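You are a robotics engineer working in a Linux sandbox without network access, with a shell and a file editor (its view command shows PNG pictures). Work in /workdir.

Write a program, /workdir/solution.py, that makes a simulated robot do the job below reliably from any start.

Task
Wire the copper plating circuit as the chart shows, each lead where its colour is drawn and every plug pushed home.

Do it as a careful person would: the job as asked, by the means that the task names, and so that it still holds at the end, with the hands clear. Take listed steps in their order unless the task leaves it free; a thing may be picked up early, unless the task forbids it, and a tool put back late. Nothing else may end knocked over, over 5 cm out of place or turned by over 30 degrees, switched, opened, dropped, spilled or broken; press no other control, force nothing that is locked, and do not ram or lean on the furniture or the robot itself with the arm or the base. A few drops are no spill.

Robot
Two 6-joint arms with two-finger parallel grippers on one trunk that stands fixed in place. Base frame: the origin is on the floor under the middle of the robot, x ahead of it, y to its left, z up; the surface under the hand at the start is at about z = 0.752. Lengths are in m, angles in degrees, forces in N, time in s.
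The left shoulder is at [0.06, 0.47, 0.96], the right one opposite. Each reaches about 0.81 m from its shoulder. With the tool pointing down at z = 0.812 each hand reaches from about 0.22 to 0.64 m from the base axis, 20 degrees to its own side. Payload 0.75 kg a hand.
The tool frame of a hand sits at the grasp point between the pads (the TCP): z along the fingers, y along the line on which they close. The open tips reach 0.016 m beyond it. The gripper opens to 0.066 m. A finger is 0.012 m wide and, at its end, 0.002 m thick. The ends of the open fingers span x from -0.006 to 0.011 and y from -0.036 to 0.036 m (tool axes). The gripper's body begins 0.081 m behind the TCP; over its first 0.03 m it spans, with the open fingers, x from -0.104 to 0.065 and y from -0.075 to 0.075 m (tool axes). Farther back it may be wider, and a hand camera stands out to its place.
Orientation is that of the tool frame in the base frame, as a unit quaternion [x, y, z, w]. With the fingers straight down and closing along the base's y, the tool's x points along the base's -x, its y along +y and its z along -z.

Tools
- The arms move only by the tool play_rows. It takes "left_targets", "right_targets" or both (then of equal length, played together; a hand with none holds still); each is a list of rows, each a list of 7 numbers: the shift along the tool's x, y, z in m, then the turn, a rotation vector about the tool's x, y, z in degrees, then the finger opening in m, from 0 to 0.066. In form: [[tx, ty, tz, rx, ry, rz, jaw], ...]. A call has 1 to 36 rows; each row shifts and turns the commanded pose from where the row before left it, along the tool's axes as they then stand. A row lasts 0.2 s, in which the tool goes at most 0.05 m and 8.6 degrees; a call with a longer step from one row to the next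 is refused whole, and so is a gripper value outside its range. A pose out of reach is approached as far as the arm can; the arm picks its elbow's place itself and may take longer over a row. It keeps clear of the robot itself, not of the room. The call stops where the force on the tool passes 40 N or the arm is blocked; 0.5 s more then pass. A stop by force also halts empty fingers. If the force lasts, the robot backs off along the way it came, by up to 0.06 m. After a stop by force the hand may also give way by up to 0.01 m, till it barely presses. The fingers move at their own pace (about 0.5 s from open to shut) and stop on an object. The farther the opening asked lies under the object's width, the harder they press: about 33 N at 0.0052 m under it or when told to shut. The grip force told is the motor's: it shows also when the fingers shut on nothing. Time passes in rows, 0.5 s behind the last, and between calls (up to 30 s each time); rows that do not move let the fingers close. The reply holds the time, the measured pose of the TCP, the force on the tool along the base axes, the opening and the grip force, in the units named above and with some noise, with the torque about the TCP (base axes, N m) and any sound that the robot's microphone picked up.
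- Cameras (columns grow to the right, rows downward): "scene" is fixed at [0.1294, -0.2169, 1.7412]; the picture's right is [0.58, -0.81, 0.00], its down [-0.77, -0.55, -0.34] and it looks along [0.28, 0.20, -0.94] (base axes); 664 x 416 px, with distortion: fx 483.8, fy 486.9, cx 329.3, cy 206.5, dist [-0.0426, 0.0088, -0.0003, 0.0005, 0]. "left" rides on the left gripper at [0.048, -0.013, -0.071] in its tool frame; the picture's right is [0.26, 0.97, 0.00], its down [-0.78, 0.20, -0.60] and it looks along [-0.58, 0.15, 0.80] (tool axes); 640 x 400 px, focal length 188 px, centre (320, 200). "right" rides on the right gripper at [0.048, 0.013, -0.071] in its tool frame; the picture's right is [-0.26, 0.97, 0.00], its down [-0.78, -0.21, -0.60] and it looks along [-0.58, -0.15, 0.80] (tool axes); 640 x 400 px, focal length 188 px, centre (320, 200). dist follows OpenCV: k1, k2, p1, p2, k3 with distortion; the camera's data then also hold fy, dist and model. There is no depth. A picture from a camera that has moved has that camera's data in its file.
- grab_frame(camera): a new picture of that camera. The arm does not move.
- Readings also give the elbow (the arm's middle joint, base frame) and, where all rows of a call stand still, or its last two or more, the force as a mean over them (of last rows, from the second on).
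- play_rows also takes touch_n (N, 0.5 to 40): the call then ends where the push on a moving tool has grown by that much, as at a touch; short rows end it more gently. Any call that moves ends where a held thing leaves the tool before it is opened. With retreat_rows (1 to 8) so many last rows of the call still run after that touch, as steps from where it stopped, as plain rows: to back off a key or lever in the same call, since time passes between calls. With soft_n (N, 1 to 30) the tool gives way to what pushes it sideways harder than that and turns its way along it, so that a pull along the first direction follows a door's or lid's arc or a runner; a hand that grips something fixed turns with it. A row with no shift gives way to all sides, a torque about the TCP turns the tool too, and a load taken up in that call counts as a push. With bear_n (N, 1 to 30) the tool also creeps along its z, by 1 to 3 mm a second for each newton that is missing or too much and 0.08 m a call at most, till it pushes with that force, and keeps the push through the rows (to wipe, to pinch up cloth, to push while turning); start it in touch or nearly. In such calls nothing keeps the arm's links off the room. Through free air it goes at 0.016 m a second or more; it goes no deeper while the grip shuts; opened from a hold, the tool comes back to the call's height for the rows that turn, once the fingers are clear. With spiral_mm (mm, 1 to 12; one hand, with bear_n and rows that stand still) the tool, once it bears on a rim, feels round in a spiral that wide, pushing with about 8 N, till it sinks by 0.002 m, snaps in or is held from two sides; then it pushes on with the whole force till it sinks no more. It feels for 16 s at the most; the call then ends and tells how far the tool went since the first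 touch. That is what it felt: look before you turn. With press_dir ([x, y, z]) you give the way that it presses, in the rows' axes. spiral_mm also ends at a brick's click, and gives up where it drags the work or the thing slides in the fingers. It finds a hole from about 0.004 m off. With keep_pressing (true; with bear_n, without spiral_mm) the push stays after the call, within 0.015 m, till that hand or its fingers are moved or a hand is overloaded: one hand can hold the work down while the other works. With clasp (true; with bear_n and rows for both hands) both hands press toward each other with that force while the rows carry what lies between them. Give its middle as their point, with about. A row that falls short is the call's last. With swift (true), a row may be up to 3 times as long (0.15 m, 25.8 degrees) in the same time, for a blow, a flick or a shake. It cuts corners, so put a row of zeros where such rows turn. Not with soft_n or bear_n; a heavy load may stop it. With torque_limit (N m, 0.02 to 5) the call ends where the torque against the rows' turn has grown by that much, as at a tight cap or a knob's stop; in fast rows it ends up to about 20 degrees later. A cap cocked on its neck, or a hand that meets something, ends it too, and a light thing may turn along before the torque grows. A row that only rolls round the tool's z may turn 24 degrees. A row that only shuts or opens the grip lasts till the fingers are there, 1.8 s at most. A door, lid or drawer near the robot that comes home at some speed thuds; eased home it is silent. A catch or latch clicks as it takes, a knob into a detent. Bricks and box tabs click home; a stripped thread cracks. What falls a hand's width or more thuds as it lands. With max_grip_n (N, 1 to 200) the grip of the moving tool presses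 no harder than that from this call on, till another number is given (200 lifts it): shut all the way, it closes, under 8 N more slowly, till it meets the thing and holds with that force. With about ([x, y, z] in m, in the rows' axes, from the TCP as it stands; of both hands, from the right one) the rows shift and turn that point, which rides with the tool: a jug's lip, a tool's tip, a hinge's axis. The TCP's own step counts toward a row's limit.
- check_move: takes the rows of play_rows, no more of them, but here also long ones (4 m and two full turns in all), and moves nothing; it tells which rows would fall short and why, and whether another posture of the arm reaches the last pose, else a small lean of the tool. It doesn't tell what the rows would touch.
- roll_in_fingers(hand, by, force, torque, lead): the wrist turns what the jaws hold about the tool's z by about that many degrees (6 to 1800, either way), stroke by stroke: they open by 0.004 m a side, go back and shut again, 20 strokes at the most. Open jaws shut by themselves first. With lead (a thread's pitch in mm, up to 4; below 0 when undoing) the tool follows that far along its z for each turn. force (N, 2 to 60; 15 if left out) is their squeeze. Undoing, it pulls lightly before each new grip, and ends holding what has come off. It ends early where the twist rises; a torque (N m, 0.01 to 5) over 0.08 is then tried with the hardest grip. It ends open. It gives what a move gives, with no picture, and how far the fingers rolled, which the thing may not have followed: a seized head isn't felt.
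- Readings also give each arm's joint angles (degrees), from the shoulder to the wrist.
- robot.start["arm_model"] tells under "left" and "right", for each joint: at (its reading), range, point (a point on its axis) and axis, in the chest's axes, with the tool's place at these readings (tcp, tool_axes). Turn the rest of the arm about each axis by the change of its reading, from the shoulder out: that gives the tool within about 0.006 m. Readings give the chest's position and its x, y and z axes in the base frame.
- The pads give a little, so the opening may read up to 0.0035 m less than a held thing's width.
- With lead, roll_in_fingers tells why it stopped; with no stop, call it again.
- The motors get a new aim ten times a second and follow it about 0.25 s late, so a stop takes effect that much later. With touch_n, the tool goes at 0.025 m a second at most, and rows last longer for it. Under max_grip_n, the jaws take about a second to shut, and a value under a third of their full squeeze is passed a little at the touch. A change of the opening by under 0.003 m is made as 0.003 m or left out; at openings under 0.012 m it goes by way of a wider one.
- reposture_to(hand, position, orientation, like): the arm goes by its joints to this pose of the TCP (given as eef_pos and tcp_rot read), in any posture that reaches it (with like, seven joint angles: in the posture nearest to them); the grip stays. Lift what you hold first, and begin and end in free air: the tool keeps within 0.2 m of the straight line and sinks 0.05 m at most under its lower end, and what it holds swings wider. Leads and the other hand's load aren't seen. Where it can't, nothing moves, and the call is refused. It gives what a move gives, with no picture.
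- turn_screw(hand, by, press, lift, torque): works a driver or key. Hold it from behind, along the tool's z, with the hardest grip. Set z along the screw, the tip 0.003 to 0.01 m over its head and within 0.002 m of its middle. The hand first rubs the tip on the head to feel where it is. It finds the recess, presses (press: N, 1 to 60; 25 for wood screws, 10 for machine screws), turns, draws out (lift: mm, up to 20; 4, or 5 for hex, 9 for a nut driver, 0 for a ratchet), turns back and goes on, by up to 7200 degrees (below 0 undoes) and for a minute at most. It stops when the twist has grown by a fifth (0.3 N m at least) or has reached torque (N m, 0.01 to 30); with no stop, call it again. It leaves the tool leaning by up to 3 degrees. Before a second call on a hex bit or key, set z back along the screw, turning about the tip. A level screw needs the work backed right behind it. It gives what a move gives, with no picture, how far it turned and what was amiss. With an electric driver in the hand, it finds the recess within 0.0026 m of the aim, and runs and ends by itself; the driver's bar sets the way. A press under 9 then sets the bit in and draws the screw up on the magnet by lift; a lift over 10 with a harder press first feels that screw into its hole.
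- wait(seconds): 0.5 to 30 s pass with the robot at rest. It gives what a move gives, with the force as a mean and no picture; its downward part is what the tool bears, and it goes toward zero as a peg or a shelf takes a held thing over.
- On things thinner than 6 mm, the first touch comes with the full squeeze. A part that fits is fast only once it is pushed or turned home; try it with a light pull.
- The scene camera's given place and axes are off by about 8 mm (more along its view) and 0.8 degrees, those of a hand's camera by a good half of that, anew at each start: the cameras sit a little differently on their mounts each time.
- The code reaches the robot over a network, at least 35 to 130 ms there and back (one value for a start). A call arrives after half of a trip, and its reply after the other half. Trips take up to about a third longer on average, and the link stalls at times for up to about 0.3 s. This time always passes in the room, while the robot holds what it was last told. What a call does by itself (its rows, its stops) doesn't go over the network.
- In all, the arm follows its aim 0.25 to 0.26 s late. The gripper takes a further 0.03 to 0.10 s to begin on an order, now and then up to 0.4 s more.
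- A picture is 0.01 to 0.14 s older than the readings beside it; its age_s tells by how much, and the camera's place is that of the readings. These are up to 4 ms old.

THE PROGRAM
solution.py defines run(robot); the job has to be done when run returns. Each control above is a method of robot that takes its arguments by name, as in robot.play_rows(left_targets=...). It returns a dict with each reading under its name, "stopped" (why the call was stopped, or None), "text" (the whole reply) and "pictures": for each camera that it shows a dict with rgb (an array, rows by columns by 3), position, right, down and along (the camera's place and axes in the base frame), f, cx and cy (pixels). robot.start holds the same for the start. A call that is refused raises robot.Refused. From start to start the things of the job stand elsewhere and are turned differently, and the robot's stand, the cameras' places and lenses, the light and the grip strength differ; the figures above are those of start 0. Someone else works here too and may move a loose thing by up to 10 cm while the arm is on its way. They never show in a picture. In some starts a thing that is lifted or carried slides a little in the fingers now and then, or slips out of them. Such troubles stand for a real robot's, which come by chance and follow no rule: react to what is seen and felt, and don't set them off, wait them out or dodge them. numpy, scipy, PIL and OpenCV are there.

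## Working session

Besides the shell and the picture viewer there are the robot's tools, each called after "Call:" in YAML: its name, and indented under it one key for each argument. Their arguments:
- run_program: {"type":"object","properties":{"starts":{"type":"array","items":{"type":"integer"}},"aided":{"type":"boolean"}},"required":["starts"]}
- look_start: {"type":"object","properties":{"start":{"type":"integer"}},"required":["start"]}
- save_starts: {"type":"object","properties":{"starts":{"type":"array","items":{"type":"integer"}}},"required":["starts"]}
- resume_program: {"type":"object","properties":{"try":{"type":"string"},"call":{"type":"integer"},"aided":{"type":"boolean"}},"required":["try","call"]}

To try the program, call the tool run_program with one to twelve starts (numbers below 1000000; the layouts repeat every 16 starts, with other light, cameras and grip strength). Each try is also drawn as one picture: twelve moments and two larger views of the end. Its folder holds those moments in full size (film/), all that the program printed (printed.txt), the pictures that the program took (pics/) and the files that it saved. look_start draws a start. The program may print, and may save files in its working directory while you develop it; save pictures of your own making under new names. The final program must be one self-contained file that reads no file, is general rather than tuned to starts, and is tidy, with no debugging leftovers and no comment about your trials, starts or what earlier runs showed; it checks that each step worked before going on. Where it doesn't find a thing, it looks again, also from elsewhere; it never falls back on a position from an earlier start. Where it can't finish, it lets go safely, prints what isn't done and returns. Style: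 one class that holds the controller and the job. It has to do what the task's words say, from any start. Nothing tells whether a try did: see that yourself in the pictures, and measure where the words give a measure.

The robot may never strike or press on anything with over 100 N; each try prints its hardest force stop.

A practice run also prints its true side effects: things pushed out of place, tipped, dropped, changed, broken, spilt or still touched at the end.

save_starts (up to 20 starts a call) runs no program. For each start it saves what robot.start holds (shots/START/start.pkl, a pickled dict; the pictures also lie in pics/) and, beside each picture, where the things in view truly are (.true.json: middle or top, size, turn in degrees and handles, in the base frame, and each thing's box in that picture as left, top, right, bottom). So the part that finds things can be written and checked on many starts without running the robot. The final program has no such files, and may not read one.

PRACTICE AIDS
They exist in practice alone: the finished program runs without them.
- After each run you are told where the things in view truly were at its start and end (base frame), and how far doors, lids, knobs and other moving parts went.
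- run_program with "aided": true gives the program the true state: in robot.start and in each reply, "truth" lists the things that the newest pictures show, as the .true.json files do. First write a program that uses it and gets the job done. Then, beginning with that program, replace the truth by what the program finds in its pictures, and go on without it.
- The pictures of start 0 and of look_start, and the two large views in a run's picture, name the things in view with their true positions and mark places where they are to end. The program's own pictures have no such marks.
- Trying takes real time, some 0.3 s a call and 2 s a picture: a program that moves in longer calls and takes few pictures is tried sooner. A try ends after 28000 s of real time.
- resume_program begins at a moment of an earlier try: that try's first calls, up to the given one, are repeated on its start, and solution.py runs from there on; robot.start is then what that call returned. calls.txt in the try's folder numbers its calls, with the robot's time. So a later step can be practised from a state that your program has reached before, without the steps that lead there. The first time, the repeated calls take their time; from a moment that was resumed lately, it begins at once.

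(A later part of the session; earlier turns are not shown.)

```bash
cd /workdir; cat dev/src/c_plugs.py; cat dev/pm.py; ls runs | tail -15; ls runs/052_start209; ls runs/052_start209/pics | tr '\n' ' '
```

```text
# ---------------------------------------------------------------- plugs in a picture

LYING_SPREAD = np.array([4 * MM, 3 * MM, 1.5 * MM, 0.2, 0.02, 0.15])
HELD_SPREAD = np.array([3 * MM, 1 * MM, 2.5 * MM, 0.15, 0.06, 0.03])
STANDING_SPREAD = np.array([2.5 * MM, 1 * MM, 1 * MM, 0.2, 0.03, 0.03])


def table_colour(view):
    pixels = np.mgrid[:400:5, :640:5][::-1].reshape(2, -1).T.astype(float)
    pixels = pixels[is_free(view, pixels)]
    eye, directions = view.camera[:3, 3], rays(view, view.camera, pixels)
    depth, colour = cast(eye, directions)
    x, y, _ = (eye + directions * depth[:, None]).T
    bare = (colour == PAINT['table'][0]).all(1) & (np.abs(x) < 0.22) & (np.abs(y) < 0.42)
    if bare.sum() < 150:
        return np.full(3, np.percentile(sample(view.rgb, pixels).mean(1), 75))
    return np.percentile(sample(view.rgb, pixels[bare]), 60, axis=0)


def colour_maps(view, colour):
    """Where a lead's colour is, a map that steps by one or more at its rim, and an image in which it is bright."""
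    r, g, b = np.moveaxis(blurred(view.rgb, 0.6) / np.float32(view.light), -1, 0)
    if colour == 'black':
        brightest, darkest = np.maximum(np.maximum(r, g), b), np.minimum(np.minimum(r, g), b)
        darkness = -np.log(brightest + 0.05)
        return (brightest < 0.64) & (brightest - darkest < 0.09), darkness / 0.35, 110 * darkness[..., None]
    share, image = {'red': ((r - np.maximum(g, b)) / (r + 0.1) - 0.4, r - 1.3 * g),
                    'yellow': ((np.minimum(r, g) - b - 0.8 * np.abs(r - g)) / (g + 0.1) - 0.2, (r + g) / 2 - 1.4 * b),
                    'blue': ((b - np.maximum(r, g)) / (b + 0.1) - 0.28, b - (r + g) / 2)}[colour]
    return share > 0, np.clip(0.5 + share / 0.2, 0, 1), 150 * image[..., None]


# Pairs of points, along and across a plug, that lie just inside and just outside of its flanks, shoulders and tail.
PLUG_STEPS = np.array([[(s, side * t), (beyond, side * u)] for side in (-1, 1) for s, t, beyond, u in (
    *((s, 4.8, s, 8.6) for s in (-3, -10, -17, -24)), (-2, 4.6, 2.5, 4.6), (-2, 3.5, 3, 3.5), (-26, 4.8, -33, 6),
    (-35, 0, -35, 5.5), (-41, 0, -41, 5))]) * MM


def plug_pixels(view, places, axes, points):
    """Where points that are given along and across plugs appear, when the plugs are seen from the side."""
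    sideways = unit(np.cross(axes, view.camera[:3, 3] - places))
    return project(view, view.camera, places[..., None, :] + points[:, :1] * axes[..., None, :]
                   + points[:, 1:] * sideways[..., None, :])


def plug_likeness(view, rim, places, axes):
    """How much of their outline plugs at these poses show: 1 at the most, and less for what is hidden."""
    inner, outer = (plug_pixels(view, places, axes, PLUG_STEPS[:, i]) for i in (0, 1))
    steps = np.clip(sample(rim, inner) - sample(rim, outer), -0.5, 1)
    return np.where(is_free(view, inner) & is_free(view, outer), steps, 0.3).mean(-1)


def pin_gleam(view, plug):
    """By how much the pin is brighter than what lies beside it."""
    points = np.mgrid[3:14.1:1, -4.2:4.3:0.7].reshape(2, -1).T * MM
    brightness = sample(view.rgb, plug_pixels(view, plug.place, plug.axis, points)).mean(-1)
    strip = np.log(brightness + 8).reshape(12, 13).mean(0)
    return max(strip[i] - max(strip[:i].min(), strip[i + 1:].min()) for i in range(3, 10))


def turned_part(sides, *rings):
    angles = np.arange(sides) * 2 * np.pi / sides
    corners = [(along, radius * np.cos(a), radius * np.sin(a)) for along, radius in rings for a in angles]
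    return np.array(corners) * 1.015 * MM


# Corners of a plug's hexagonal body, of its strain relief and of its pin, in the plug's frame.
PLUG_PARTS = dict(body=turned_part(6, (0, 6.9), (-28, 6.9), (-30, 5.0)), tail=turned_part(16, (-29, 3.9), (-40, 2.3)),
                  pin=turned_part(16, (-1, 2.0), (14.5, 2.0), (17, 1.0)))


def plug_outline(view, frame, names):
    """Points and tangents, in the plug's frame, on the outline that the named parts of a plug have in a view."""
    camera = inv(frame) @ view.camera
    corners = {name: project(view, camera, part).astype(np.float32) for name, part in PLUG_PARTS.items()}
    hulls = {name: cv2.convexHull(corners[name], returnPoints=False)[:, 0] for name in corners}
    points, tangents = [], []
    for name in names:
        hull, part = hulls[name], PLUG_PARTS[name]
        for a, b in zip(hull, np.roll(hull, -1)):
            spacing = 2.5 if norm(part[a] - part[b]) > 7 * MM else 1.2
            count = round(norm(corners[name][a] - corners[name][b]) / spacing)
            for share in (np.arange(count) + 0.5) / max(count, 1):
                point = part[a] + (part[b] - part[a]) * share
                pixel = tuple(project(view, camera, point))
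                if point[0] > -39.5 * MM and all(cv2.pointPolygonTest(corners[other][hulls[other]], pixel, True) < -0.7
                                                 for other in hulls if other != name):
                    points.append(point)
                    tangents.append(unit(part[a] - part[b]))
    return np.reshape(points, (-1, 3)), np.reshape(tangents, (-1, 3))


def pin_image(view):
    """An image in which narrow, upright things such as a held plug's pin are bright."""
    rgb = blurred(view.rgb[40:220, 240:400], 0.5)
    contrast = norm(rgb - median_filter(rgb, size=(1, 21, 1)), axis=2)
    image = np.zeros(view.free.shape + (1,), np.float32)
    image[40:220, 240:400, 0] = cv2.GaussianBlur(120 * contrast / (contrast + 25), (0, 0), 0.9, sigmaY=0.3)
    return image


def fit_plug(views, colour, frame, spread, pin=None):
    """Refines a plug's pose in one or more views; the spread is that of a twist about the middle of its body."""
    middle = pose(np.eye(3), [-BODY / 2, 0, 0])

    def placed(v):
        return frame @ middle @ twist(spread * v) @ inv(middle)

    def part(view, image, names, v):
        points, tangents = plug_outline(view, placed(v), names)
        return (view, image, lambda u: project_edges(view, inv(placed(u)) @ view.camera, points, tangents),
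                np.full((len(points), 1), 90.0))

    images, v = [colour_maps(view, colour)[2] for view in views], np.zeros(6)
    for reach in ((5, 3), (2, 2)):
        parts = [part(view, image, ('body', 'tail'), v) for view, image in zip(views, images)]
        parts += [part(views[0], pin, ('pin',), v)] * len(views) if pin is not None else []
        v, fit, _ = align(parts, v, reach, 0.6)
    shown = np.concatenate([is_free(view, outline(v)[0]) for view, _, outline, _ in parts])
    frame = placed(v)
    return SimpleNamespace(colour=colour, frame=frame, place=frame[:3, 3], axis=frame[:3, 0], shown=shown.mean(),
                           quality=fit.sum() / max(shown.sum(), 8))


def plug_frame(place, axis, side=None):
    """A plug's frame: x along the pin, y toward `side`, or level if that is left out."""
    side = np.cross(axis, UP) if side is None else side
    across = unit(side - axis * (axis @ side))
    return pose(np.array([axis, across, np.cross(axis, across)]).T, place)


def fit_held(views, colour, frame):
    """A held plug's pose in the tool frame, from views whose camera poses are given in that frame."""
    pin = np.median([pin_image(view) for view in views], 0).astype(np.float32)
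    return max((fit_plug(views, colour, frame @ pose(turn('x', roll), np.zeros(3)), HELD_SPREAD, pin=pin)
                for roll in (0, 15, 30, 45)), key=lambda plug: plug.quality)


def slid_frames(view, colour, frame):
    """The likeliest places for a plug that has slid or pivoted in the fingers."""
    grid = np.mgrid[-14:18.1:1, -6:6.1:2, -30:31:5, -1:1.1:1].reshape(4, -1).T
    axes = Rotation.from_rotvec(np.radians(grid[:, 2:3]) * SIDEWAYS).apply(frame[:3, 0])
    places = (frame[:3, 3] + (axes - frame[:3, 0]) * BODY / 2
              + (grid[:, :1] * axes + grid[:, 1:2] * frame[:3, 2] + grid[:, 3:] * SIDEWAYS) * MM)
    score = plug_likeness(view, colour_maps(view, colour)[1], places, axes) - 0.002 * np.abs(grid) @ [1, 2, 0.3, 2]
    chosen = []
    for i in np.argsort(-score)[:300]:
        if len(chosen) < 4 and all(norm((grid[i] - grid[j])[:3] / [3, 3, 8]) > 1 for j in chosen):
            chosen.append(i)
    return [plug_frame(places[i], axes[i], SIDEWAYS) for i in chosen]


def fit_standing(view, colour, socket):
    """The plug that stands in a socket; its gap is how far its body is above the socket."""
    plug = max((fit_plug([view], colour, plug_frame(socket + gap * MM * UP, -UP, turn('z', roll)[1]), STANDING_SPREAD)
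                for gap in (0, 4, 8, 12) for roll in (0, 30)), key=lambda plug: plug.quality)
    plug.gap, plug.sure = plug.place[2] - socket[2], plug.quality > 0.3
    return plug


def fit_lying(view, colour, place, axis):
    plug = fit_plug([view], colour, plug_frame(place, axis), LYING_SPREAD)
    plug.likeness = plug_likeness(view, colour_maps(view, colour)[1], plug.place, plug.axis)
    plug.sure = plug.likeness + plug.quality + 0.2 * (pin_gleam(view, plug) > 0.1) > (1.5 if colour == 'black' else 1.3)
    return plug


def find_plugs(view, colour):
    """The plugs of one colour that lie in this view, on the table or on the board, the likeliest first."""
    member, rim, _ = colour_maps(view, colour)
    member = cv2.morphologyEx(np.uint8(member), cv2.MORPH_CLOSE, np.ones((1 + 6 * view.glare,) * 2))
    thickness = cv2.distanceTransform(member * view.free, cv2.DIST_L2, 3)
    rows, columns = np.nonzero((thickness >= 1.3) & (thickness < 25))
    eye, directions = view.camera[:3, 3], rays(view, view.camera, np.c_[columns, rows].astype(float))
    floor = eye[2] + directions[:, 2] * cast(eye, directions)[0]
    depth = (floor + RADIUS - eye[2]) / np.minimum(directions[:, 2], -1e-3)
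    middles, radius = eye + directions * depth[:, None], thickness[rows, columns] * depth / view.f
    level = np.abs(floor[:, None] - [0, *(block[1, 2] for block in BLOCKS.values())]).min(1) < 0.1 * MM
    middles = middles[level & (radius > 3 * MM) & (radius < 14 * MM) & (norm(middles - eye, axis=1) < 0.42)
                      & (np.abs(middles[:, :2] - [-0.04, 0]) < [0.22, 0.47]).all(1)]
    middles = middles[np.unique(np.round(middles / (1.5 * MM)), axis=0, return_index=True)[1]]
    angles = np.radians(np.arange(0, 360, 10))
    axes = np.c_[np.cos(angles), np.sin(angles), 0 * angles]
    likeness = np.array([plug_likeness(view, rim, middles + axis * BODY / 2, axis) for axis in axes]).T
    plugs = []
    while len(plugs) < 7 and likeness.size and likeness.max() > 0.45:
        i, j = np.unravel_index(likeness.argmax(), likeness.shape)
        plug = fit_lying(view, colour, middles[i] + axes[j] * BODY / 2, axes[j])
        plugs.append(plug)
        gap = middles - middles[i]
        near = (np.abs(gap @ axes[j]) < BODY * 0.6) & (norm(np.cross(gap, axes[j]), axis=1) < 9 * MM)
        likeness[near[:, None] & (plug.sure | (axes @ axes[j] > 0))] = 0
    return [plug for plug in plugs if plug.sure]


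def grown(mask, by):
    return cv2.dilate(mask.astype(np.uint8), cv2.getStructuringElement(cv2.MORPH_ELLIPSE, (2 * by + 1,) * 2)) > 0


def cord_mask(view, colour, width, brightness):
    """The pixels that may show a cord of this colour; a black one has less than that width and brightness."""
    if colour != 'black':
        return colour_maps(view, colour)[1] > 0.05
    rgb = blurred(view.rgb, 0.6) / np.float32(view.light)
    narrow = cv2.morphologyEx(rgb.max(2), cv2.MORPH_BLACKHAT, np.ones((width, width)))
    return (narrow > 0.2) & (np.ptp(rgb, axis=2) < 0.09) & (rgb.max(2) < brightness)


def cord_at_pin(view, frame, colours, standing):
    """Whether a cord of these colours crosses the pin of a plug at this frame, where the body could pinch it."""
    unknown = np.ones_like(view.free)
    for name, place in SOCKETS.items():
        corners = place + box_points((-10, -10, 0), (10, 10, 42 * (name in standing)))
        if apply(inv(view.camera), corners)[:, 2].min() > 0.02:
            cv2.fillConvexPoly(unknown, cv2.convexHull(np.int32(project(view, view.camera, corners))), 0)
    lanes = [(along / 2, side * across) for side in (-1, 1) for across in (3.5, 5, 6.5, 8) for along in range(6, 36)]
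    pixels = plug_pixels(view, frame[:3, 3], frame[:3, 0], np.array(lanes) * MM).reshape(8, -1, 2)
    cords = [np.float32(cord_mask(view, colour, 11, 0.64) * unknown) for colour in colours]
    crossed = [sample(cv2.morphologyEx(cord, cv2.MORPH_OPEN, np.ones((3, 3))), pixels).sum(1) > 1 for cord in cords]
    return any(hits[0] and hits[4] and hits.sum() >= 5 for hits in crossed)


def lead_mask(view, colour):
    """The pixels in which a lead of this colour lies on the table."""
    member = cord_mask(view, colour, 7, 1) & (view.free > 0)
    rows, columns = np.nonzero(member)
    eye, directions = view.camera[:3, 3], rays(view, view.camera, np.c_[columns, rows].astype(float))
    x, y, z = (eye + directions * cast(eye, directions)[0][:, None]).T
    member[rows, columns] = (z < 0.1 * MM) & (np.abs(x - 0.04) < 0.24) & (np.abs(np.abs(y) - 0.275) < 0.1)
    return member


def touching(view, colour, others):
    """In how many pixels other leads lie against this one."""
    return sum((grown(lead_mask(view, colour), 4) & lead_mask(view, other)).sum() for other in others)


def clutter(view, ignored, frames, along, across):
    """The share of the table round plugs at these frames that is hidden or covered, but for the ignored pixels."""
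    light, *tint = view.light @ OPPONENT.T
    covered = (np.abs(view.image[..., 0] / light - 0.95) > 0.42) | (norm(view.image[..., 1:] - tint, axis=2) > 25)
    patch = np.mgrid[along[0]:along[1]:2, -across:across + 1:2, 0:1].reshape(3, -1).T * MM
    pixels = project(view, view.camera, np.array([apply(frame, patch) for frame in frames]) * [1, 1, 0] + 2 * MM * UP)
    return np.where(is_free(view, pixels), sample(np.float32(covered & ~grown(ignored, 2)), pixels), 0.1).mean(1)


def plug_mask(view, plug):
    """The pixels of a lying plug and the first bit of its cord."""
    corners = plug_pixels(view, plug.place, plug.axis, np.array([(18, -7), (18, 7), (-100, 10), (-100, -10)]) * MM)
    return cv2.fillConvexPoly(np.zeros_like(view.free), np.round(corners).astype(np.int32), 1) > 0

# montage of a run's own pictures: RUN "[numbers]" "(x0,y0,x1,y1,scale,cols)"
import sys,glob,cv2,numpy as np
x0,y0,x1,y1,k,n=eval(sys.argv[3]) if len(sys.argv)>3 else (0,0,640,400,.66,3)
ims=[]
for i in eval(sys.argv[2]):
    f=glob.glob('/workdir/runs/%s/pics/%03d_*.png'%(sys.argv[1],i))[0]
    im=cv2.resize(cv2.imread(f)[y0:y1,x0:x1],None,fx=k,fy=k,interpolation=cv2.INTER_CUBIC if k>1 else cv2.INTER_AREA);cv2.putText(im,str(i),(5,22),0,.7,(255,0,255),2);ims.append(im)
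while len(ims)%n: ims.append(ims[0]*0)
cv2.imwrite('/workdir/view/a.png',np.vstack([np.hstack(ims[i:i+n]) for i in range(0,len(ims),n)]))
049_start193
050_start188
051_start193
052_start200
052_start201
052_start202
052_start203
052_start204
052_start205
052_start206
052_start207
052_start208
052_start209
052_start210
052_start211
calls.txt
film
film.png
pics
printed.txt
solution.py
000_left.json 000_left.png 000_right.json 000_right.png 000_scene.json 000_scene.png 004_right.json 004_right.png 008_left.json 008_left.png 010_left.json 010_left.png 013_left.json 013_left.png 015_left.json 015_left.png 020_left.json 020_left.png 023_left.json 023_left.png 030_left.json 030_left.png 033_left.json 033_left.png 035_left.json 035_left.png 053_left.json 053_left.png 057_right.json 057_right.png 059_right.json 059_right.png 064_right.json 064_right.png 067_right.json 067_right.png 069_right.json 069_right.png 071_right.json 071_right.png 097_right.json 097_right.png 101_left.json 101_left.png 103_left.json 103_left.png 106_left.json 106_left.png 110_left.json 110_left.png 114_left.json 114_left.png 120_left.json 120_left.png 123_left.json 123_left.png 129_left.json 129_left.png 133_left.json 133_left.png 138_left.json 138_left.png 142_left.json 142_left.png 153_left.json 153_left.png 155_left.json 155_left.png 158_left.json 158_left.png 162_left.json 162_left.png 165_left.json 165_left.png 177_left.json 177_left.png 179_left.json 179_left.png 181_left.json 181_left.png 186_left.json 186_left.png 190_left.json 190_left.png 195_left.json 195_left.png 198_left.json 198_left.png 201_left.json 201_left.png 203_left.json 203_left.png 205_left.json 205_left.png 232_left.json 232_left.png 235_right.json 235_right.png 237_right.json 237_right.png 239_right.json 239_right.png 244_right.json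 244_right.png 247_right.json 247_right.png 253_right.json 253_right.png 255_right.json 255_right.png 257_right.json 257_right.png 271_right.json 271_right.png 291_right.json 291_right.png 294_right.json 294_right.png 296_right.json 296_right.png 298_right.json 298_right.png 302_right.json 302_right.png 305_right.json 305_right.png 307_right.json 307_right.png 310_right.json 310_right.png 312_right.json 312_right.png 324_right.json 324_right.png 328_left.json 328_left.png 330_left.json 330_left.png 332_left.json 332_left.png 336_left.json 336_left.png 339_left.json 339_left.png 341_left.json 341_left.png 344_left.json 344_left.png 346_left.json 346_left.png 378_left.json 378_left.png 380_left.json 380_left.png 382_left.json 382_left.png 384_left.json 384_left.png 389_left.json 389_left.png 392_left.json 392_left.png 394_left.json 394_left.png 396_left.json 396_left.png 398_left.json 398_left.png 428_left.json 428_left.png 432_right.json 432_right.png 434_right.json 434_right.png 436_right.json 436_right.png 440_right.json 440_right.png 443_right.json 443_right.png 445_right.json 445_right.png 447_right.json 447_right.png 449_right.json 449_right.png 453_right.json 453_right.png 455_right.json 455_right.png 457_right.json 457_right.png 468_right.json 468_right.png 491_right.json 491_right.png 494_left.json 494_left.png 496_left.json 496_left.png 508_left.json 508_left.png 511_left.json 511_left.png 513_left.json 513_left.png 515_left.json 515_left.png 529_left.json 529_left.png 531_left.json 531_left.png 533_left.json 533_left.png 560_left.json 560_left.png 563_right.json 563_right.png 566_right.json 566_right.png 568_right.json 568_right.png 574_right.json 574_right.png 577_right.json 577_right.png 579_right.json 579_right.png 581_right.json 581_right.png 583_right.json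 583_right.png 599_right.json 599_right.png 626_right.json 626_right.png 628_right.json 628_right.png 632_left.json 632_left.png 
```

```bash
cd /workdir; python3 dev/pm.py 052_start209 "[494,496,508,511,513,515,529,531,533,560,626,628,632]" "(0,0,640,400,.7,3)"; cat runs/052_start209/printed.txt; sed -n 470,640p runs/052_start209/calls.txt | cut -c1-160
```

```text
red lead: no grip on the plug suits its socket
red lead: the left arm was stopped: stopped in row 1 (left hand): the force on the tool passed its limit at 40 N (the readings are from after the stop); the commanded pose is now the measured one
All eight plugs are home.
470 604.2 s play_rows
471 605.0 s play_rows
472 605.9 s play_rows
473 606.7 s play_rows
474 607.5 s play_rows
475 608.3 s play_rows
476 609.1 s play_rows
477 609.9 s play_rows
478 610.7 s play_rows
479 611.7 s play_rows
480 613.7 s play_rows
481 615.1 s play_rows
482 615.2 s grab_frame
483 618.2 s play_rows
484 618.3 s grab_frame
485 620.0 s play_rows
486 620.1 s grab_frame
487 621.9 s play_rows
488 622.9 s play_rows
489 623.9 s play_rows
490 625.0 s play_rows
491 626.6 s play_rows
492 627.4 s play_rows
493 628.2 s play_rows
494 629.0 s play_rows
495 629.8 s play_rows
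496 630.5 s play_rows
497 631.3 s play_rows
498 632.1 s play_rows
499 632.9 s play_rows
500 633.7 s play_rows
501 634.6 s play_rows
502 635.4 s play_rows
503 636.2 s play_rows
504 637.0 s play_rows
505 637.9 s play_rows
506 638.7 s play_rows
507 639.5 s play_rows
508 640.3 s play_rows
509 641.5 s play_rows
510 644.0 s play_rows
511 645.4 s play_rows
512 645.4 s grab_frame
513 649.2 s play_rows
514 652.0 s play_rows
515 652.1 s grab_frame
516 655.5 s play_rows
517 655.6 s grab_frame
518 657.9 s play_rows
519 657.9 s grab_frame
520 659.6 s play_rows
521 660.6 s play_rows
522 661.6 s play_rows
523 662.6 s play_rows
524 663.6 s play_rows
525 663.7 s grab_frame
526 665.7 s play_rows
527 666.9 s play_rows
528 667.0 s grab_frame
529 674.9 s play_rows
530 675.0 s grab_frame
531 677.0 s play_rows
532 677.1 s grab_frame
533 679.3 s play_rows
534 679.4 s grab_frame
535 681.7 s play_rows
536 682.7 s play_rows
537 683.5 s play_rows
538 684.3 s play_rows
539 685.1 s play_rows
540 685.9 s play_rows
541 686.7 s play_rows
542 687.5 s play_rows
543 688.4 s play_rows
544 689.2 s play_rows
545 690.0 s play_rows
546 690.8 s play_rows
547 691.7 s play_rows
548 692.5 s play_rows
549 692.6 s grab_frame
550 694.7 s play_rows
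551 695.8 s play_rows
552 696.8 s play_rows
553 697.6 s play_rows
554 698.4 s play_rows
555 699.2 s play_rows
556 700.1 s play_rows
557 700.9 s play_rows
558 701.7 s play_rows
559 702.5 s play_rows
560 703.2 s play_rows
561 704.0 s play_rows
562 705.0 s play_rows
563 705.7 s play_rows
564 706.5 s play_rows
565 707.3 s play_rows
566 708.1 s play_rows
567 708.9 s play_rows
568 709.7 s play_rows
569 710.5 s play_rows
570 711.3 s play_rows
571 712.1 s play_rows
572 712.9 s play_rows
573 713.9 s play_rows
574 715.5 s play_rows
575 716.9 s play_rows
576 717.0 s grab_frame
577 721.2 s play_rows
578 721.3 s grab_frame
579 726.9 s play_rows
580 730.3 s play_rows
581 730.4 s grab_frame
582 734.6 s play_rows
```

View /workdir/view/a.png

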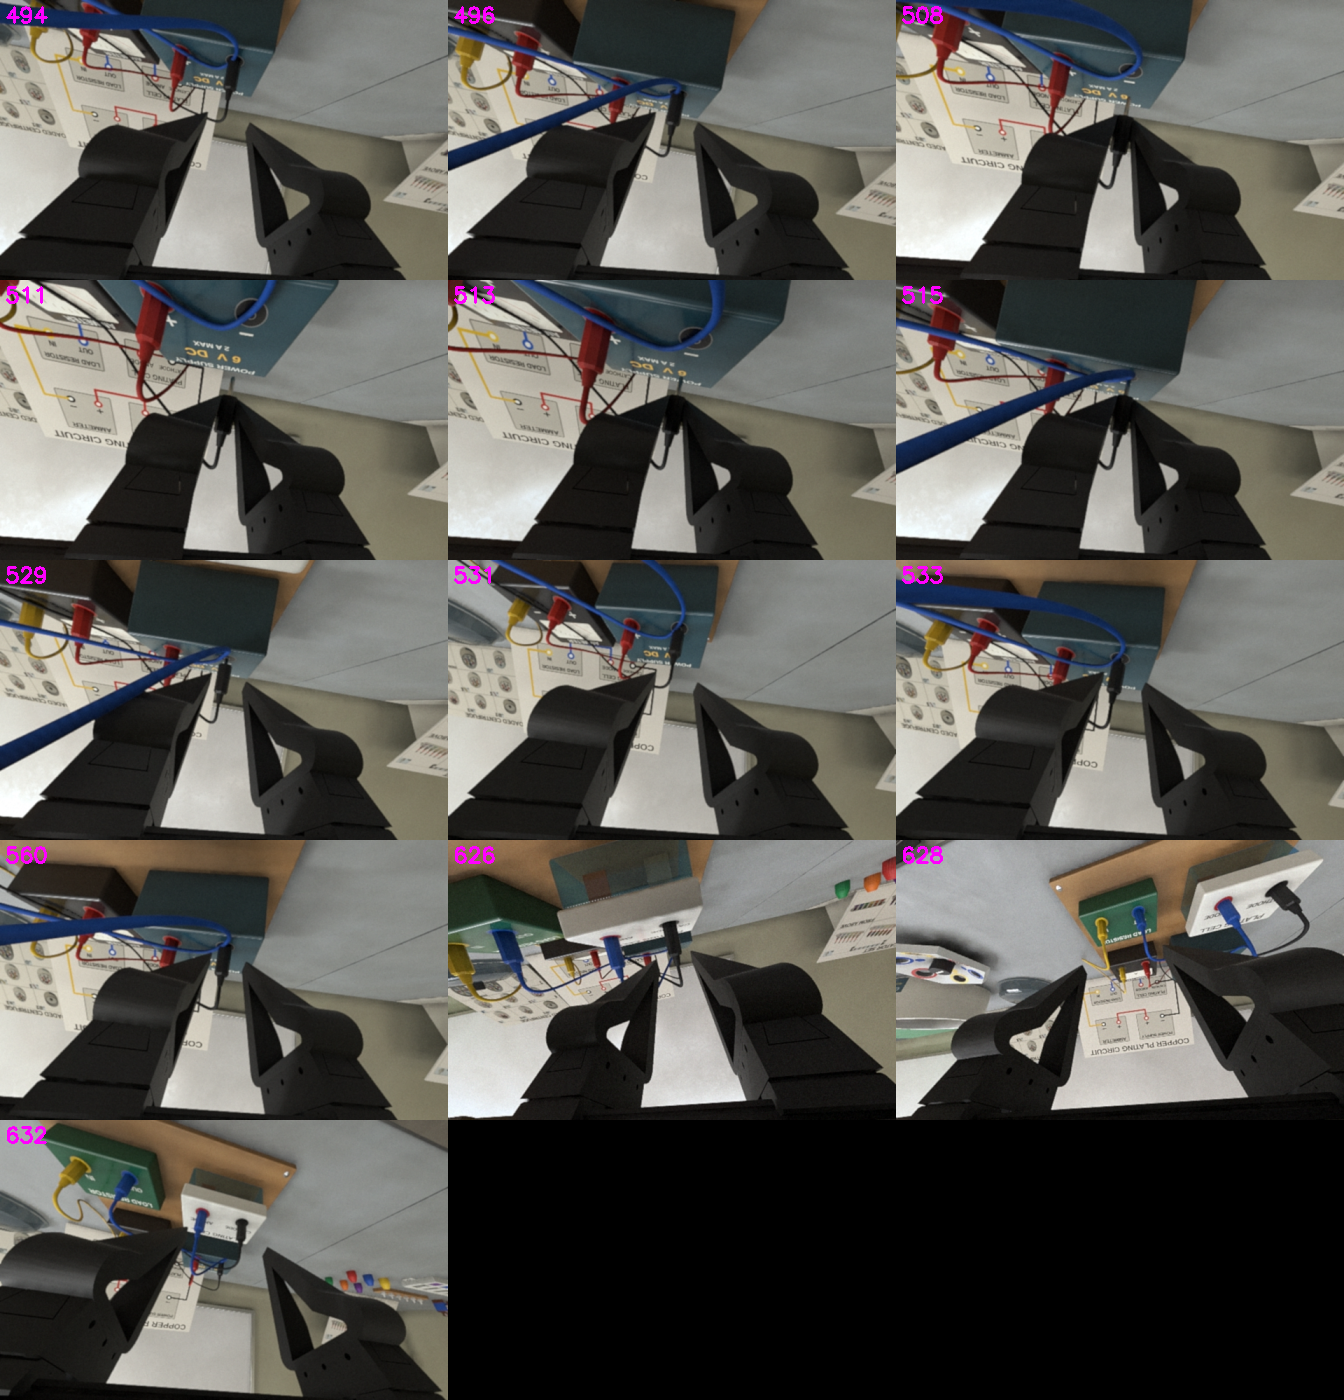

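```bash
cd /workdir; python3 dev/pm.py 052_start209 "[449,453,455,457,468,491,494,496,508,511,513,515,529,531,533,560]" "(220,10,420,210,1.8,4)"; cp view/a.png view/b.png; ls runs/052_start209/pics/*left.png | wc -l; ls runs/052_start209/film
```

```text
67
00_0s.png
01_46s.png
02_67s.png
03_107s.png
04_133s.png
05_186s.png
06_235s.png
07_327s.png
08_409s.png
09_560s.png
10_656s.png
11_735s.png
```

View /workdir/view/b.png

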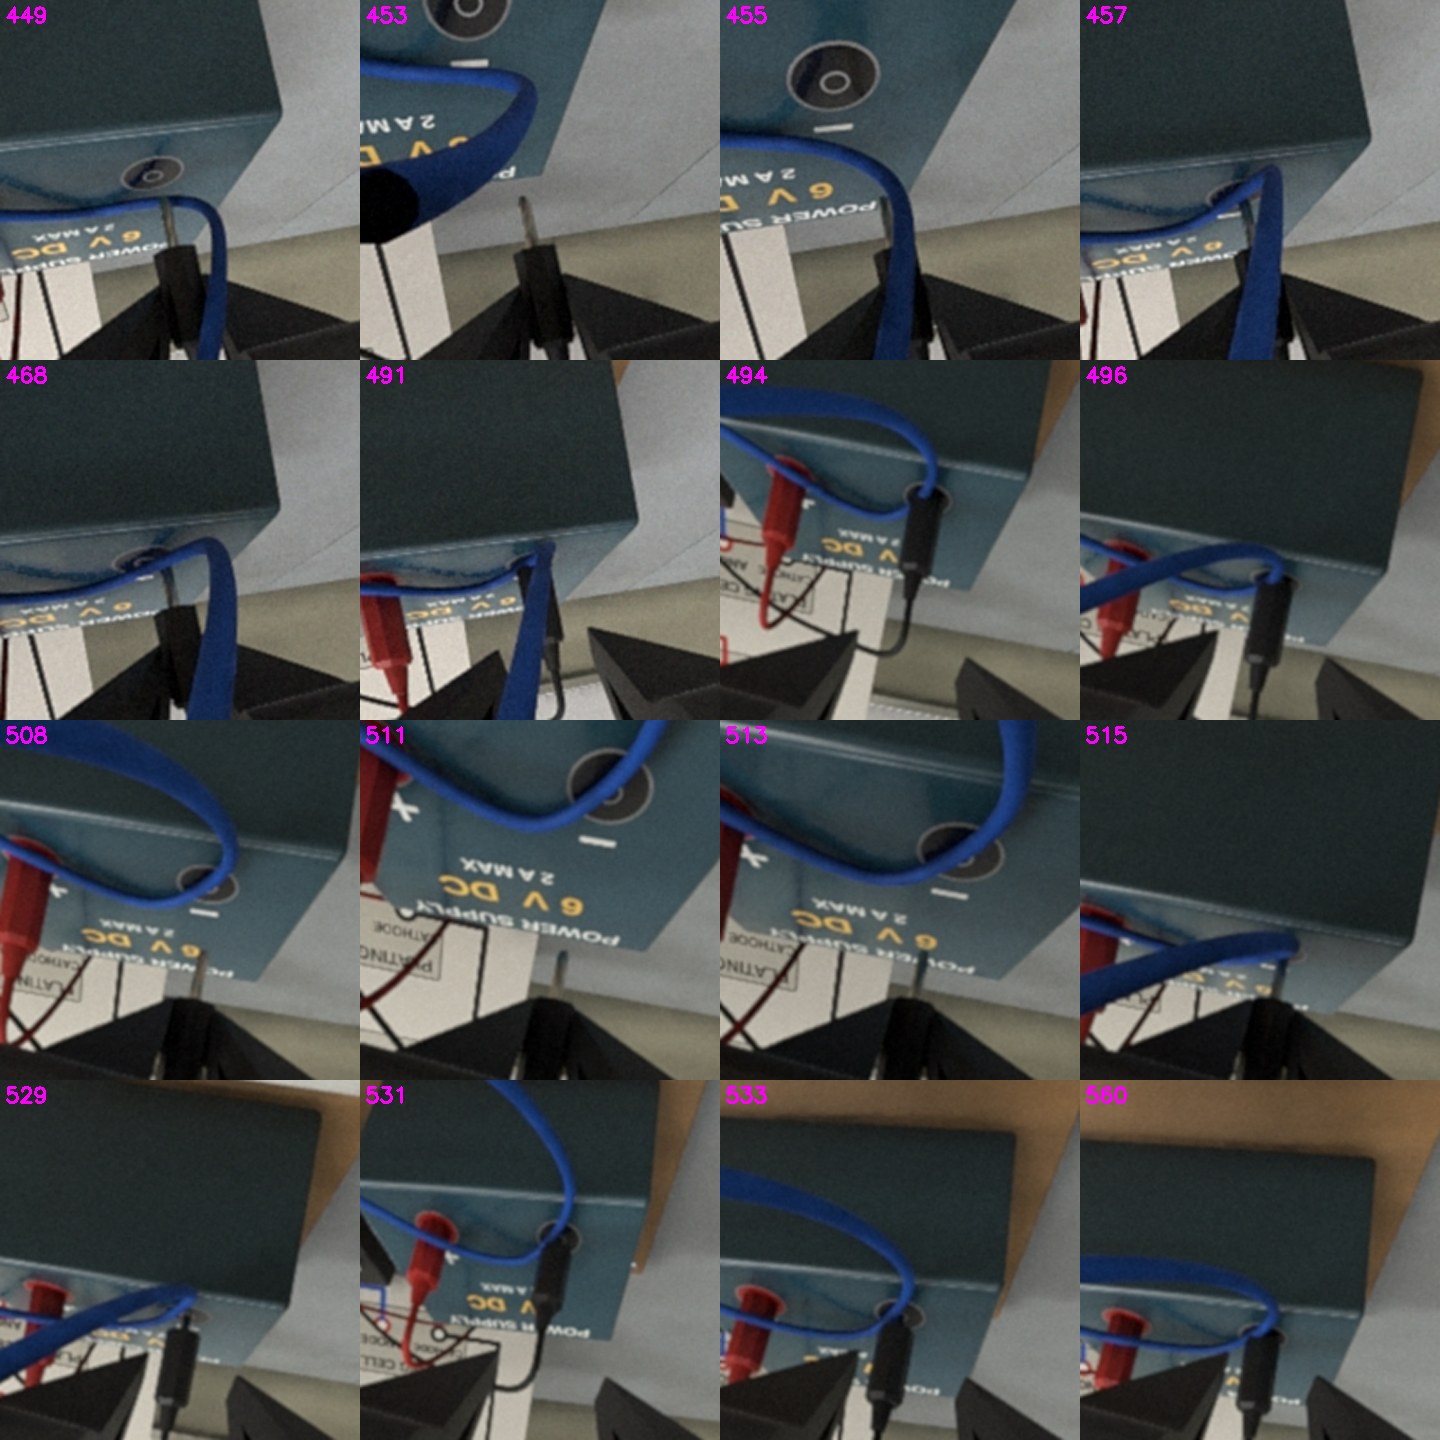

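```bash
cd /workdir; grep -n -A3 "^CHART" dev/src*/a_geometry.py dev/src*/b_vision.py | cut -c1-220; cat dev/src/a_geometry.py | sed -n 1,60p; cat dev/src/d_plan.py; cat dev/head_full.py; cat dev/sm.sh
```

```text
dev/src/a_geometry.py:39:CHART = dict(red=('supply +', 'ammeter +'), yellow=('ammeter -', 'load in'), blue=('anode', 'load out'),
dev/src/a_geometry.py-40-             black=('supply -', 'cathode'))
dev/src/a_geometry.py-41-
dev/src/a_geometry.py-42-# A plug's place is the middle of its body's front face; its axis points from there along the pin.
--
dev/src_019/a_geometry.py:39:CHART = dict(red=('supply +', 'ammeter +'), yellow=('ammeter -', 'load in'), blue=('anode', 'load out'),
dev/src_019/a_geometry.py-40-             black=('supply -', 'cathode'))
dev/src_019/a_geometry.py-41-
dev/src_019/a_geometry.py-42-# A plug's place is the middle of its body's front face; its axis points from there along the pin.
--
dev/src_028/a_geometry.py:39:CHART = dict(red=('supply +', 'ammeter +'), yellow=('ammeter -', 'load in'), blue=('anode', 'load out'),
dev/src_028/a_geometry.py-40-             black=('supply -', 'cathode'))
dev/src_028/a_geometry.py-41-
dev/src_028/a_geometry.py-42-# A plug's place is the middle of its body's front face; its axis points from there along the pin.
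--
dev/src_033/a_geometry.py:39:CHART = dict(red=('supply +', 'ammeter +'), yellow=('ammeter -', 'load in'), blue=('anode', 'load out'),
dev/src_033/a_geometry.py-40-             black=('supply -', 'cathode'))
dev/src_033/a_geometry.py-41-
dev/src_033/a_geometry.py-42-# A plug's place is the middle of its body's front face; its axis points from there along the pin.
--
dev/src_039/a_geometry.py:39:CHART = dict(red=('supply +', 'ammeter +'), yellow=('ammeter -', 'load in'), blue=('anode', 'load out'),
dev/src_039/a_geometry.py-40-             black=('supply -', 'cathode'))
dev/src_039/a_geometry.py-41-
dev/src_039/a_geometry.py-42-# A plug's place is the middle of its body's front face; its axis points from there along the pin.
--
dev/src_052/a_geometry.py:39:CHART = dict(red=('supply +', 'ammeter +'), yellow=('ammeter -', 'load in'), blue=('anode', 'load out'),
dev/src_052/a_geometry.py-40-             black=('supply -', 'cathode'))
dev/src_052/a_geometry.py-41-
dev/src_052/a_geometry.py-42-# A plug's place is the middle of its body's front face; its axis points from there along the pin.
"""Wires the copper plating circuit with the robot's two arms.

The job is planned in the board's frame: its origin lies on the table under the middle of the board, x points away from
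the robot, y to the left and z up. Lengths are in metres, joint angles in degrees.
"""
from types import SimpleNamespace

import cv2
import numpy as np
from numpy.linalg import inv, norm
from scipy.ndimage import median_filter
from scipy.spatial.transform import Rotation

MM = 0.001
UP = np.array([0.0, 0.0, 1.0])

# The board and what is mounted on it: x from, x to, y from, y to, z from, z to.
BLOCKS = {name: np.reshape(span, (3, 2)).T * MM for name, span in dict(
    board=(-149.8, 149.8, -165.3, 165.3, 4.0, 13.6),
    supply=(24.9, 134.9, 15.9, 144.7, 13.6, 84.0),
    ammeter=(25.3, 134.6, -140.0, -25.4, 13.6, 58.0),
    lid=(-114.9, -39.2, 22.0, 138.3, 55.5, 76.9),
    tank=(-111.9, -42.2, 25.0, 135.3, 13.6, 55.5),
    load=(-114.4, -39.7, -140.6, -25.2, 13.6, 49.0),
    dial=(79.4, 118.4, -127.8, -38.2, 58.0, 58.2)).items()}
# Their colours, top and sides.
PAINT = dict(table=((150, 153, 160),) * 2, board=((170, 128, 88), (110, 78, 50)), supply=((55, 88, 108), (36, 60, 74)),
             ammeter=((52, 52, 58), (28, 27, 29)), lid=((230, 233, 235), (160, 160, 160)), tank=((85, 100, 88),) * 2,
             load=((45, 112, 78), (26, 70, 46)), dial=((232, 235, 235),) * 2)
COLOURS = dict(red=(205, 55, 55), yellow=(225, 200, 60), blue=(60, 100, 210), black=(42, 42, 46))
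SOCKETS = {name: np.array(place) * MM for name, place in {
    'supply -': (47.4, 110.2, 84.0), 'supply +': (47.4, 51.7, 84.0),
    'ammeter +': (47.4, -53.8, 58.0), 'ammeter -': (47.4, -111.9, 58.0),
    'cathode': (-92.8, 110.2, 76.9), 'anode': (-92.8, 51.7, 76.9),
    'load out': (-92.8, -53.8, 49.0), 'load in': (-92.8, -111.9, 49.0)}.items()}
SOCKET_COLOURS = dict(zip(SOCKETS, ('black', 'red', 'red', 'black', 'black', 'red', 'blue', 'yellow')))
SOCKET_RADIUS = 9.6 * MM
# The sockets that each lead joins, in the order of work, which leaves the hands the most room.
CHART = dict(red=('supply +', 'ammeter +'), yellow=('ammeter -', 'load in'), blue=('anode', 'load out'),
             black=('supply -', 'cathode'))

# A plug's place is the middle of its body's front face; its axis points from there along the pin.
PIN, BODY, RADIUS = 17 * MM, 30 * MM, 6.5 * MM

SIDE = dict(left=1, right=-1)
UPPER_ARM, FOREARM, HAND = np.array([0.0596, 0.0, 0.3]), 0.3, 0.1998
JOINT_LOW = np.array([-170, -95, 18, -165, 12, -168])
JOINT_HIGH = np.array([170, 65, 160, 165, 121, 168])
WIDE = 0.066
# Corners of a finger in the tool frame, with y counted from its pad.
FINGER = {name: np.array(place) * MM for name, place in dict(
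    A=(8.5, 0.7, 16.3), B=(-1.2, 0.2, 14.7), C=(-25.6, 6.8, -53.5), M=(18.8, 25.2, -36.6), F=(19.3, 5.6, -40),
    N=(24.3, 27.6, -43.7), O=(22.2, 26.8, -57.7), Q=(25.4, 6.3, -46.8), G=(21.8, 7.7, -58), H=(18.6, 7.7, -59.5),
    I=(18.5, 26.8, -59.3), J=(18, 7.9, -71.5), K=(18.2, 27, -71.3), P=(-18.7, 7.8, -60), R=(-18.7, 7.8, -90)).items()}


# ---------------------------------------------------------------- poses and kinematics

def unit(v):
    return v / (norm(v, axis=-1, keepdims=True) + 1e-12)

# ---------------------------------------------------------------- room for the hand

GRIP_POINT, GRIP_BACK = np.array([2.0, 0.0, 11.5]) * MM, 17 * MM
SIDEWAYS = np.array([0.0, 1.0, 0.0])
BEST_ANGLE, MOST_ANGLE = 53, 66
# The angles and rolls at which a lying plug may be taken, each after its cost, the best first.
LEANS = sorted((angle + 2 * abs(roll), (angle, roll))
               for angle in range(BEST_ANGLE, 94, 4) for roll in range(-24, 25, 12))
PICK_JAW, RELEASE_JAW, CLOSE_JAW, HELD_WIDTH = 0.034, 0.028, 0.023, 0.0123
# The hand keeps out of the chart behind the board and of the equipment to the right of the leads.
KEEP_OUT = np.array([[(0.19, -0.33, 0), (1, 0.33, 0.06)], [(0.22, -0.33, 0), (1, 0.33, 0.3)],
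                     [(-0.17, -1, 0), (0.25, -0.405, 0.045)], [(-0.17, -1, 0), (0.25, -0.44, 0.08)]])
# The front and the top of the robot's trunk, in the base frame.
TRUNK = np.array([0.17, 0.838])


def box_points(low, high):
    """Points on the faces of a box that is given in millimetres."""
    lines = [np.linspace(a, b, int((b - a) / 13) + 2) for a, b in zip(low, high)]
    points = np.stack(np.meshgrid(*lines), -1).reshape(-1, 3)
    return points[((points == low) | (points == high)).any(1)] * MM


HAND_POINTS = np.concatenate([box_points((-19, -75, -101), (19, 75, -71)),
                              box_points((-113, -22, -135), (-30, 22, -96)),
                              box_points((-30, -30, -230), (30, 30, -101))])
CAMERA_POINTS = box_points((30, -24, -92), (65, 0, -66))


def hand_points(hand, width):
    edges = [finger_points(edge, width, side) for side in (-1, 1) for edge in 'AM BC AF CI MN NK CP'.split()]
    fingers = [a + (b - a) * share for a, b in edges for share in (0.25, 0.5, 0.75, 1)]
    return np.concatenate([HAND_POINTS, CAMERA_POINTS * [1, SIDE[hand], 1], fingers])


def clearance(points, standing):
    """The least distance from the points to the board, the plugs that stand in the given sockets and the table."""
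    plugs = [SOCKETS[name] + np.array([(-7, -7, 0), (7, 7, 48)]) * MM for name in standing]
    boxes = np.array([*BLOCKS.values(), *KEEP_OUT, *plugs])
    gaps = np.maximum(boxes[:, 0] - points[:, None], points[:, None] - boxes[:, 1])
    return min((norm(np.maximum(gaps, 0), axis=2) + np.minimum(gaps.max(2), 0)).min(), points[:, 2].min())


def grip_frame(angle):
    """A plug's frame in the tool frame, when its pin stands at this angle to the fingers."""
    axis = turn('y', angle) @ UP
    return plug_frame(GRIP_POINT + axis * GRIP_BACK, axis, SIDEWAYS)


def grasp(frame, angle, roll=0):
    """The tool pose that takes a lying plug at this angle, with the hand rolled sideways about the plug."""
    rolled = plug_frame(frame[:3, 3], frame[:3, 0]) @ pose(turn('x', roll), np.zeros(3))
    return shifted(rolled @ inv(grip_frame(angle)), (0.5 + abs(roll) / 7) * MM * UP)


def pivoted(frame, degrees):
    """A held plug's frame after it has turned between the pads."""
    return pose(turn('y', degrees), GRIP_POINT) @ shifted(frame, -GRIP_POINT)


def grip_angle(frame):
    return np.degrees(np.arctan2(frame[0, 0], frame[2, 0]))


def upright_frame(place, yaw):
    return plug_frame(place, -UP, turn('z', yaw) @ SIDEWAYS)


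def is_firm(frame, leeway=0):
    """Whether a plug at this frame has enough of its body between the pads to be pushed."""
    along, _, across = apply(inv(frame), GRIP_POINT)
    return abs(along + GRIP_BACK) < 8 * MM + leeway and abs(across) < 6 * MM + leeway


def sway(tool, count, degrees):
    """The rotation vector by which a plug is tilted in one of a series of rocks, mostly about the tool's y."""
    across = tool[:3, 1]
    return np.radians(degrees) * (np.sin(2.1 * count) * across + 0.6 * np.sin(1.2 * count) * np.cross(across, UP))


def likeliest_spot(guess, along, misses):
    """Where the hole is likeliest to be hit, given a guess that is less sure along one direction, and the misses."""
    grid = np.mgrid[-5:5.1:0.5, -5:5.1:0.5, :1].reshape(3, -1).T * MM
    likely = (1 + ((grid @ along / 1.6) ** 2 + (grid @ np.cross(along, UP)) ** 2) / MM ** 2) ** -2.5
    for miss in misses:
        likely *= 1 - 0.8 * np.exp(-(norm((guess + grid - miss)[:, :2], axis=1) / (1.7 * MM)) ** 4)
    reach = np.exp(-0.5 * (norm(grid[:, None] - grid, axis=2) / (1.3 * MM)) ** 2)
    return guess + grid[(reach @ likely).argmax()]
import sys
sys.path.insert(0, '/workdir/dev')
from dbg import *
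def run(robot):
    harness(robot)
# short story of a run
grep "CHECKP\|lead: \| arm: \|\* landing\|\* lean.*[24])\|\* held\|pecked\|\* slid \|\* standing\|snap\|stopped\|heard\|Error\|reach" /workdir/runs/$1/log.txt | python3 -c "
import sys,re
out=''
for l in sys.stdin:
    l=l.rstrip()
    if 'CHECKP' in l: out+='\n'+l[11:]+':'
    elif '* held' in l: m=re.search(r'ang ([\d.-]+).*q ([\d.]+) (SLID)?',l);out+=' h%.0f/%s%s'%(float(m[1]),m[2][1:],('!SLID' if m[3] else '')+('!CORD' if 'CORD' in l else ''))
    elif 'pecked' in l or '* slid ' in l: out+=(' p%.0f' if 'pecked' in l else ' S%.0f')%float(re.findall(r'-?\d+\.\d*',l)[2])
    elif '* standing' in l: m=re.search(r' q ([\d.]+).*gap (.*)',l);out+=' s%s/%s'%(m[2],m[1][1:])
    elif 'snap' in l: out+=' SNAP(%s %.0fN)'%(l.split()[0],float(re.search(r'F \[.*?, .*?, (.*?)\]',l)[1]))
    elif l.startswith('#'): out+=' {'+l.split()[0]+' '+re.sub(r'.* w [\d.]+ [\d.-]+','',l).strip()[:150]+'}'
    else: out+=' <'+l[:90]+'>'
print(out)"
```

```bash
cd /workdir; ls runs | tr '\n' ' '; echo; for d in runs/0[2-5]*; do if [ -f $d/log.txt ]; then n=$(grep -c CORD $d/log.txt); echo -n "$(basename $d):$n "; fi; done; echo; sed -n 1,45p dev/src/b_vision.py
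```

```text
002_start0 003_start0 004_start5 005_start5 006_start5 007_start5 008_start5 009_start5 010_start12 010_start5 011_start100 011_start101 011_start102 011_start103 011_start104 011_start105 011_start106 011_start107 011_start108 011_start109 012_start101 012_start112 013_start101 014_start101 015_start101 015_start112 015_start114 015_start115 016_start114 016_start115 016_start130 016_start131 017_start114 017_start115 017_start130 017_start131 018_start146 018_start153 018_start154 018_start157 019_start145 019_start147 019_start148 019_start150 019_start151 019_start152 019_start155 019_start156 019_start158 019_start159 019_start160 019_start165 020_start150 021_start152 022_start152 023_start150 024_start150 025_start150 026_start150 027_start166 027_start168 027_start177 027_start178 028_start168 028_start169 028_start177 028_start178 033_start168 033_start169 033_start170 033_start171 034_start179 034_start180 034_start182 034_start183 035_start183 036_start183 037_start183 038_start150 039_start188 039_start189 039_start190 039_start191 039_start192 039_start193 039_start194 039_start197 040_start193 041_start194 042_start191 043_start193 044_start188 045_start193 046_start193 047_start188 048_start193 049_start193 050_start188 051_start193 052_start200 052_start201 052_start202 052_start203 052_start204 052_start205 052_start206 052_start207 052_start208 052_start209 052_start210 052_start211 
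020_start150:0 021_start152:0 022_start152:0 023_start150:0 024_start150:2 025_start150:1 026_start150:0 028_start168:2 028_start169:1 028_start177:0 028_start178:1 033_start168:9 033_start169:0 033_start170:0 033_start171:0 034_start179:0 034_start180:0 034_start182:2 034_start183:0 035_start183:0 036_start183:0 037_start183:0 038_start150:0 039_start188:0 039_start189:1 039_start190:3 039_start191:0 039_start192:0 039_start193:1 039_start194:6 039_start197:0 040_start193:0 041_start194:0 042_start191:0 043_start193:1 044_start188:0 045_start193:0 046_start193:0 047_start188:0 048_start193:0 049_start193:0 050_start188:0 051_start193:0 

# ---------------------------------------------------------------- pictures and edge fitting

# Brightness, red against green, yellow against blue.
OPPONENT = np.array([[0.35, 0.35, 0.35], [1.0, -1.0, 0.0], [0.5, 0.5, -1.0]], np.float32)


def blurred(image, sigma):
    return cv2.GaussianBlur(image, (0, 0), sigma).reshape(image.shape)


def make_view(picture):
    """A hand camera's picture, ready for fitting and darkened if it glares; `free` marks what shows the room."""
    rgb = picture['rgb'].astype(np.float32)
    glare = int((rgb.min(2) > 250).mean() > 0.25)
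    rgb = 255 * (rgb / 255) ** (1 + 1.7 * glare)
    free = np.zeros(rgb.shape[:2], np.uint8)
    free[3:-3, 3:-3] = 1
    return SimpleNamespace(rgb=rgb, image=blurred(rgb @ OPPONENT.T, 0.6), free=free, glare=glare, f=picture['f'],
                           centre=np.array([picture['cx'], picture['cy']]) - 0.5, camera=np.eye(4))


def project(view, camera, points):
    local = (points - camera[:3, 3]) @ camera[:3, :3]
    return local[..., :2] / np.maximum(local[..., 2:], 2 * MM) * view.f + view.centre


def project_many(view, camera, twists, points):
    """The points as seen from the camera after each of the twists."""
    local = (points - camera[:3, 3]) @ camera[:3, :3]
    local = (local[None] - twists[:, None, :3]) @ Rotation.from_rotvec(twists[:, 3:]).as_matrix()
    return project(view, np.eye(4), local)


def project_edges(view, camera, points, tangents):
    """Pixels and unit normals of edge points."""
    pixels = project(view, camera, points)
    return pixels, unit(project(view, camera, points + tangents * 1e-4) - pixels)[:, ::-1] * [1, -1]


def rays(view, camera, pixels):
    return np.concatenate([(pixels - view.centre) / view.f, np.ones(pixels.shape[:-1] + (1,))], -1) @ camera[:3, :3].T


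def sample(image, pixels, mode=cv2.INTER_LINEAR):
```

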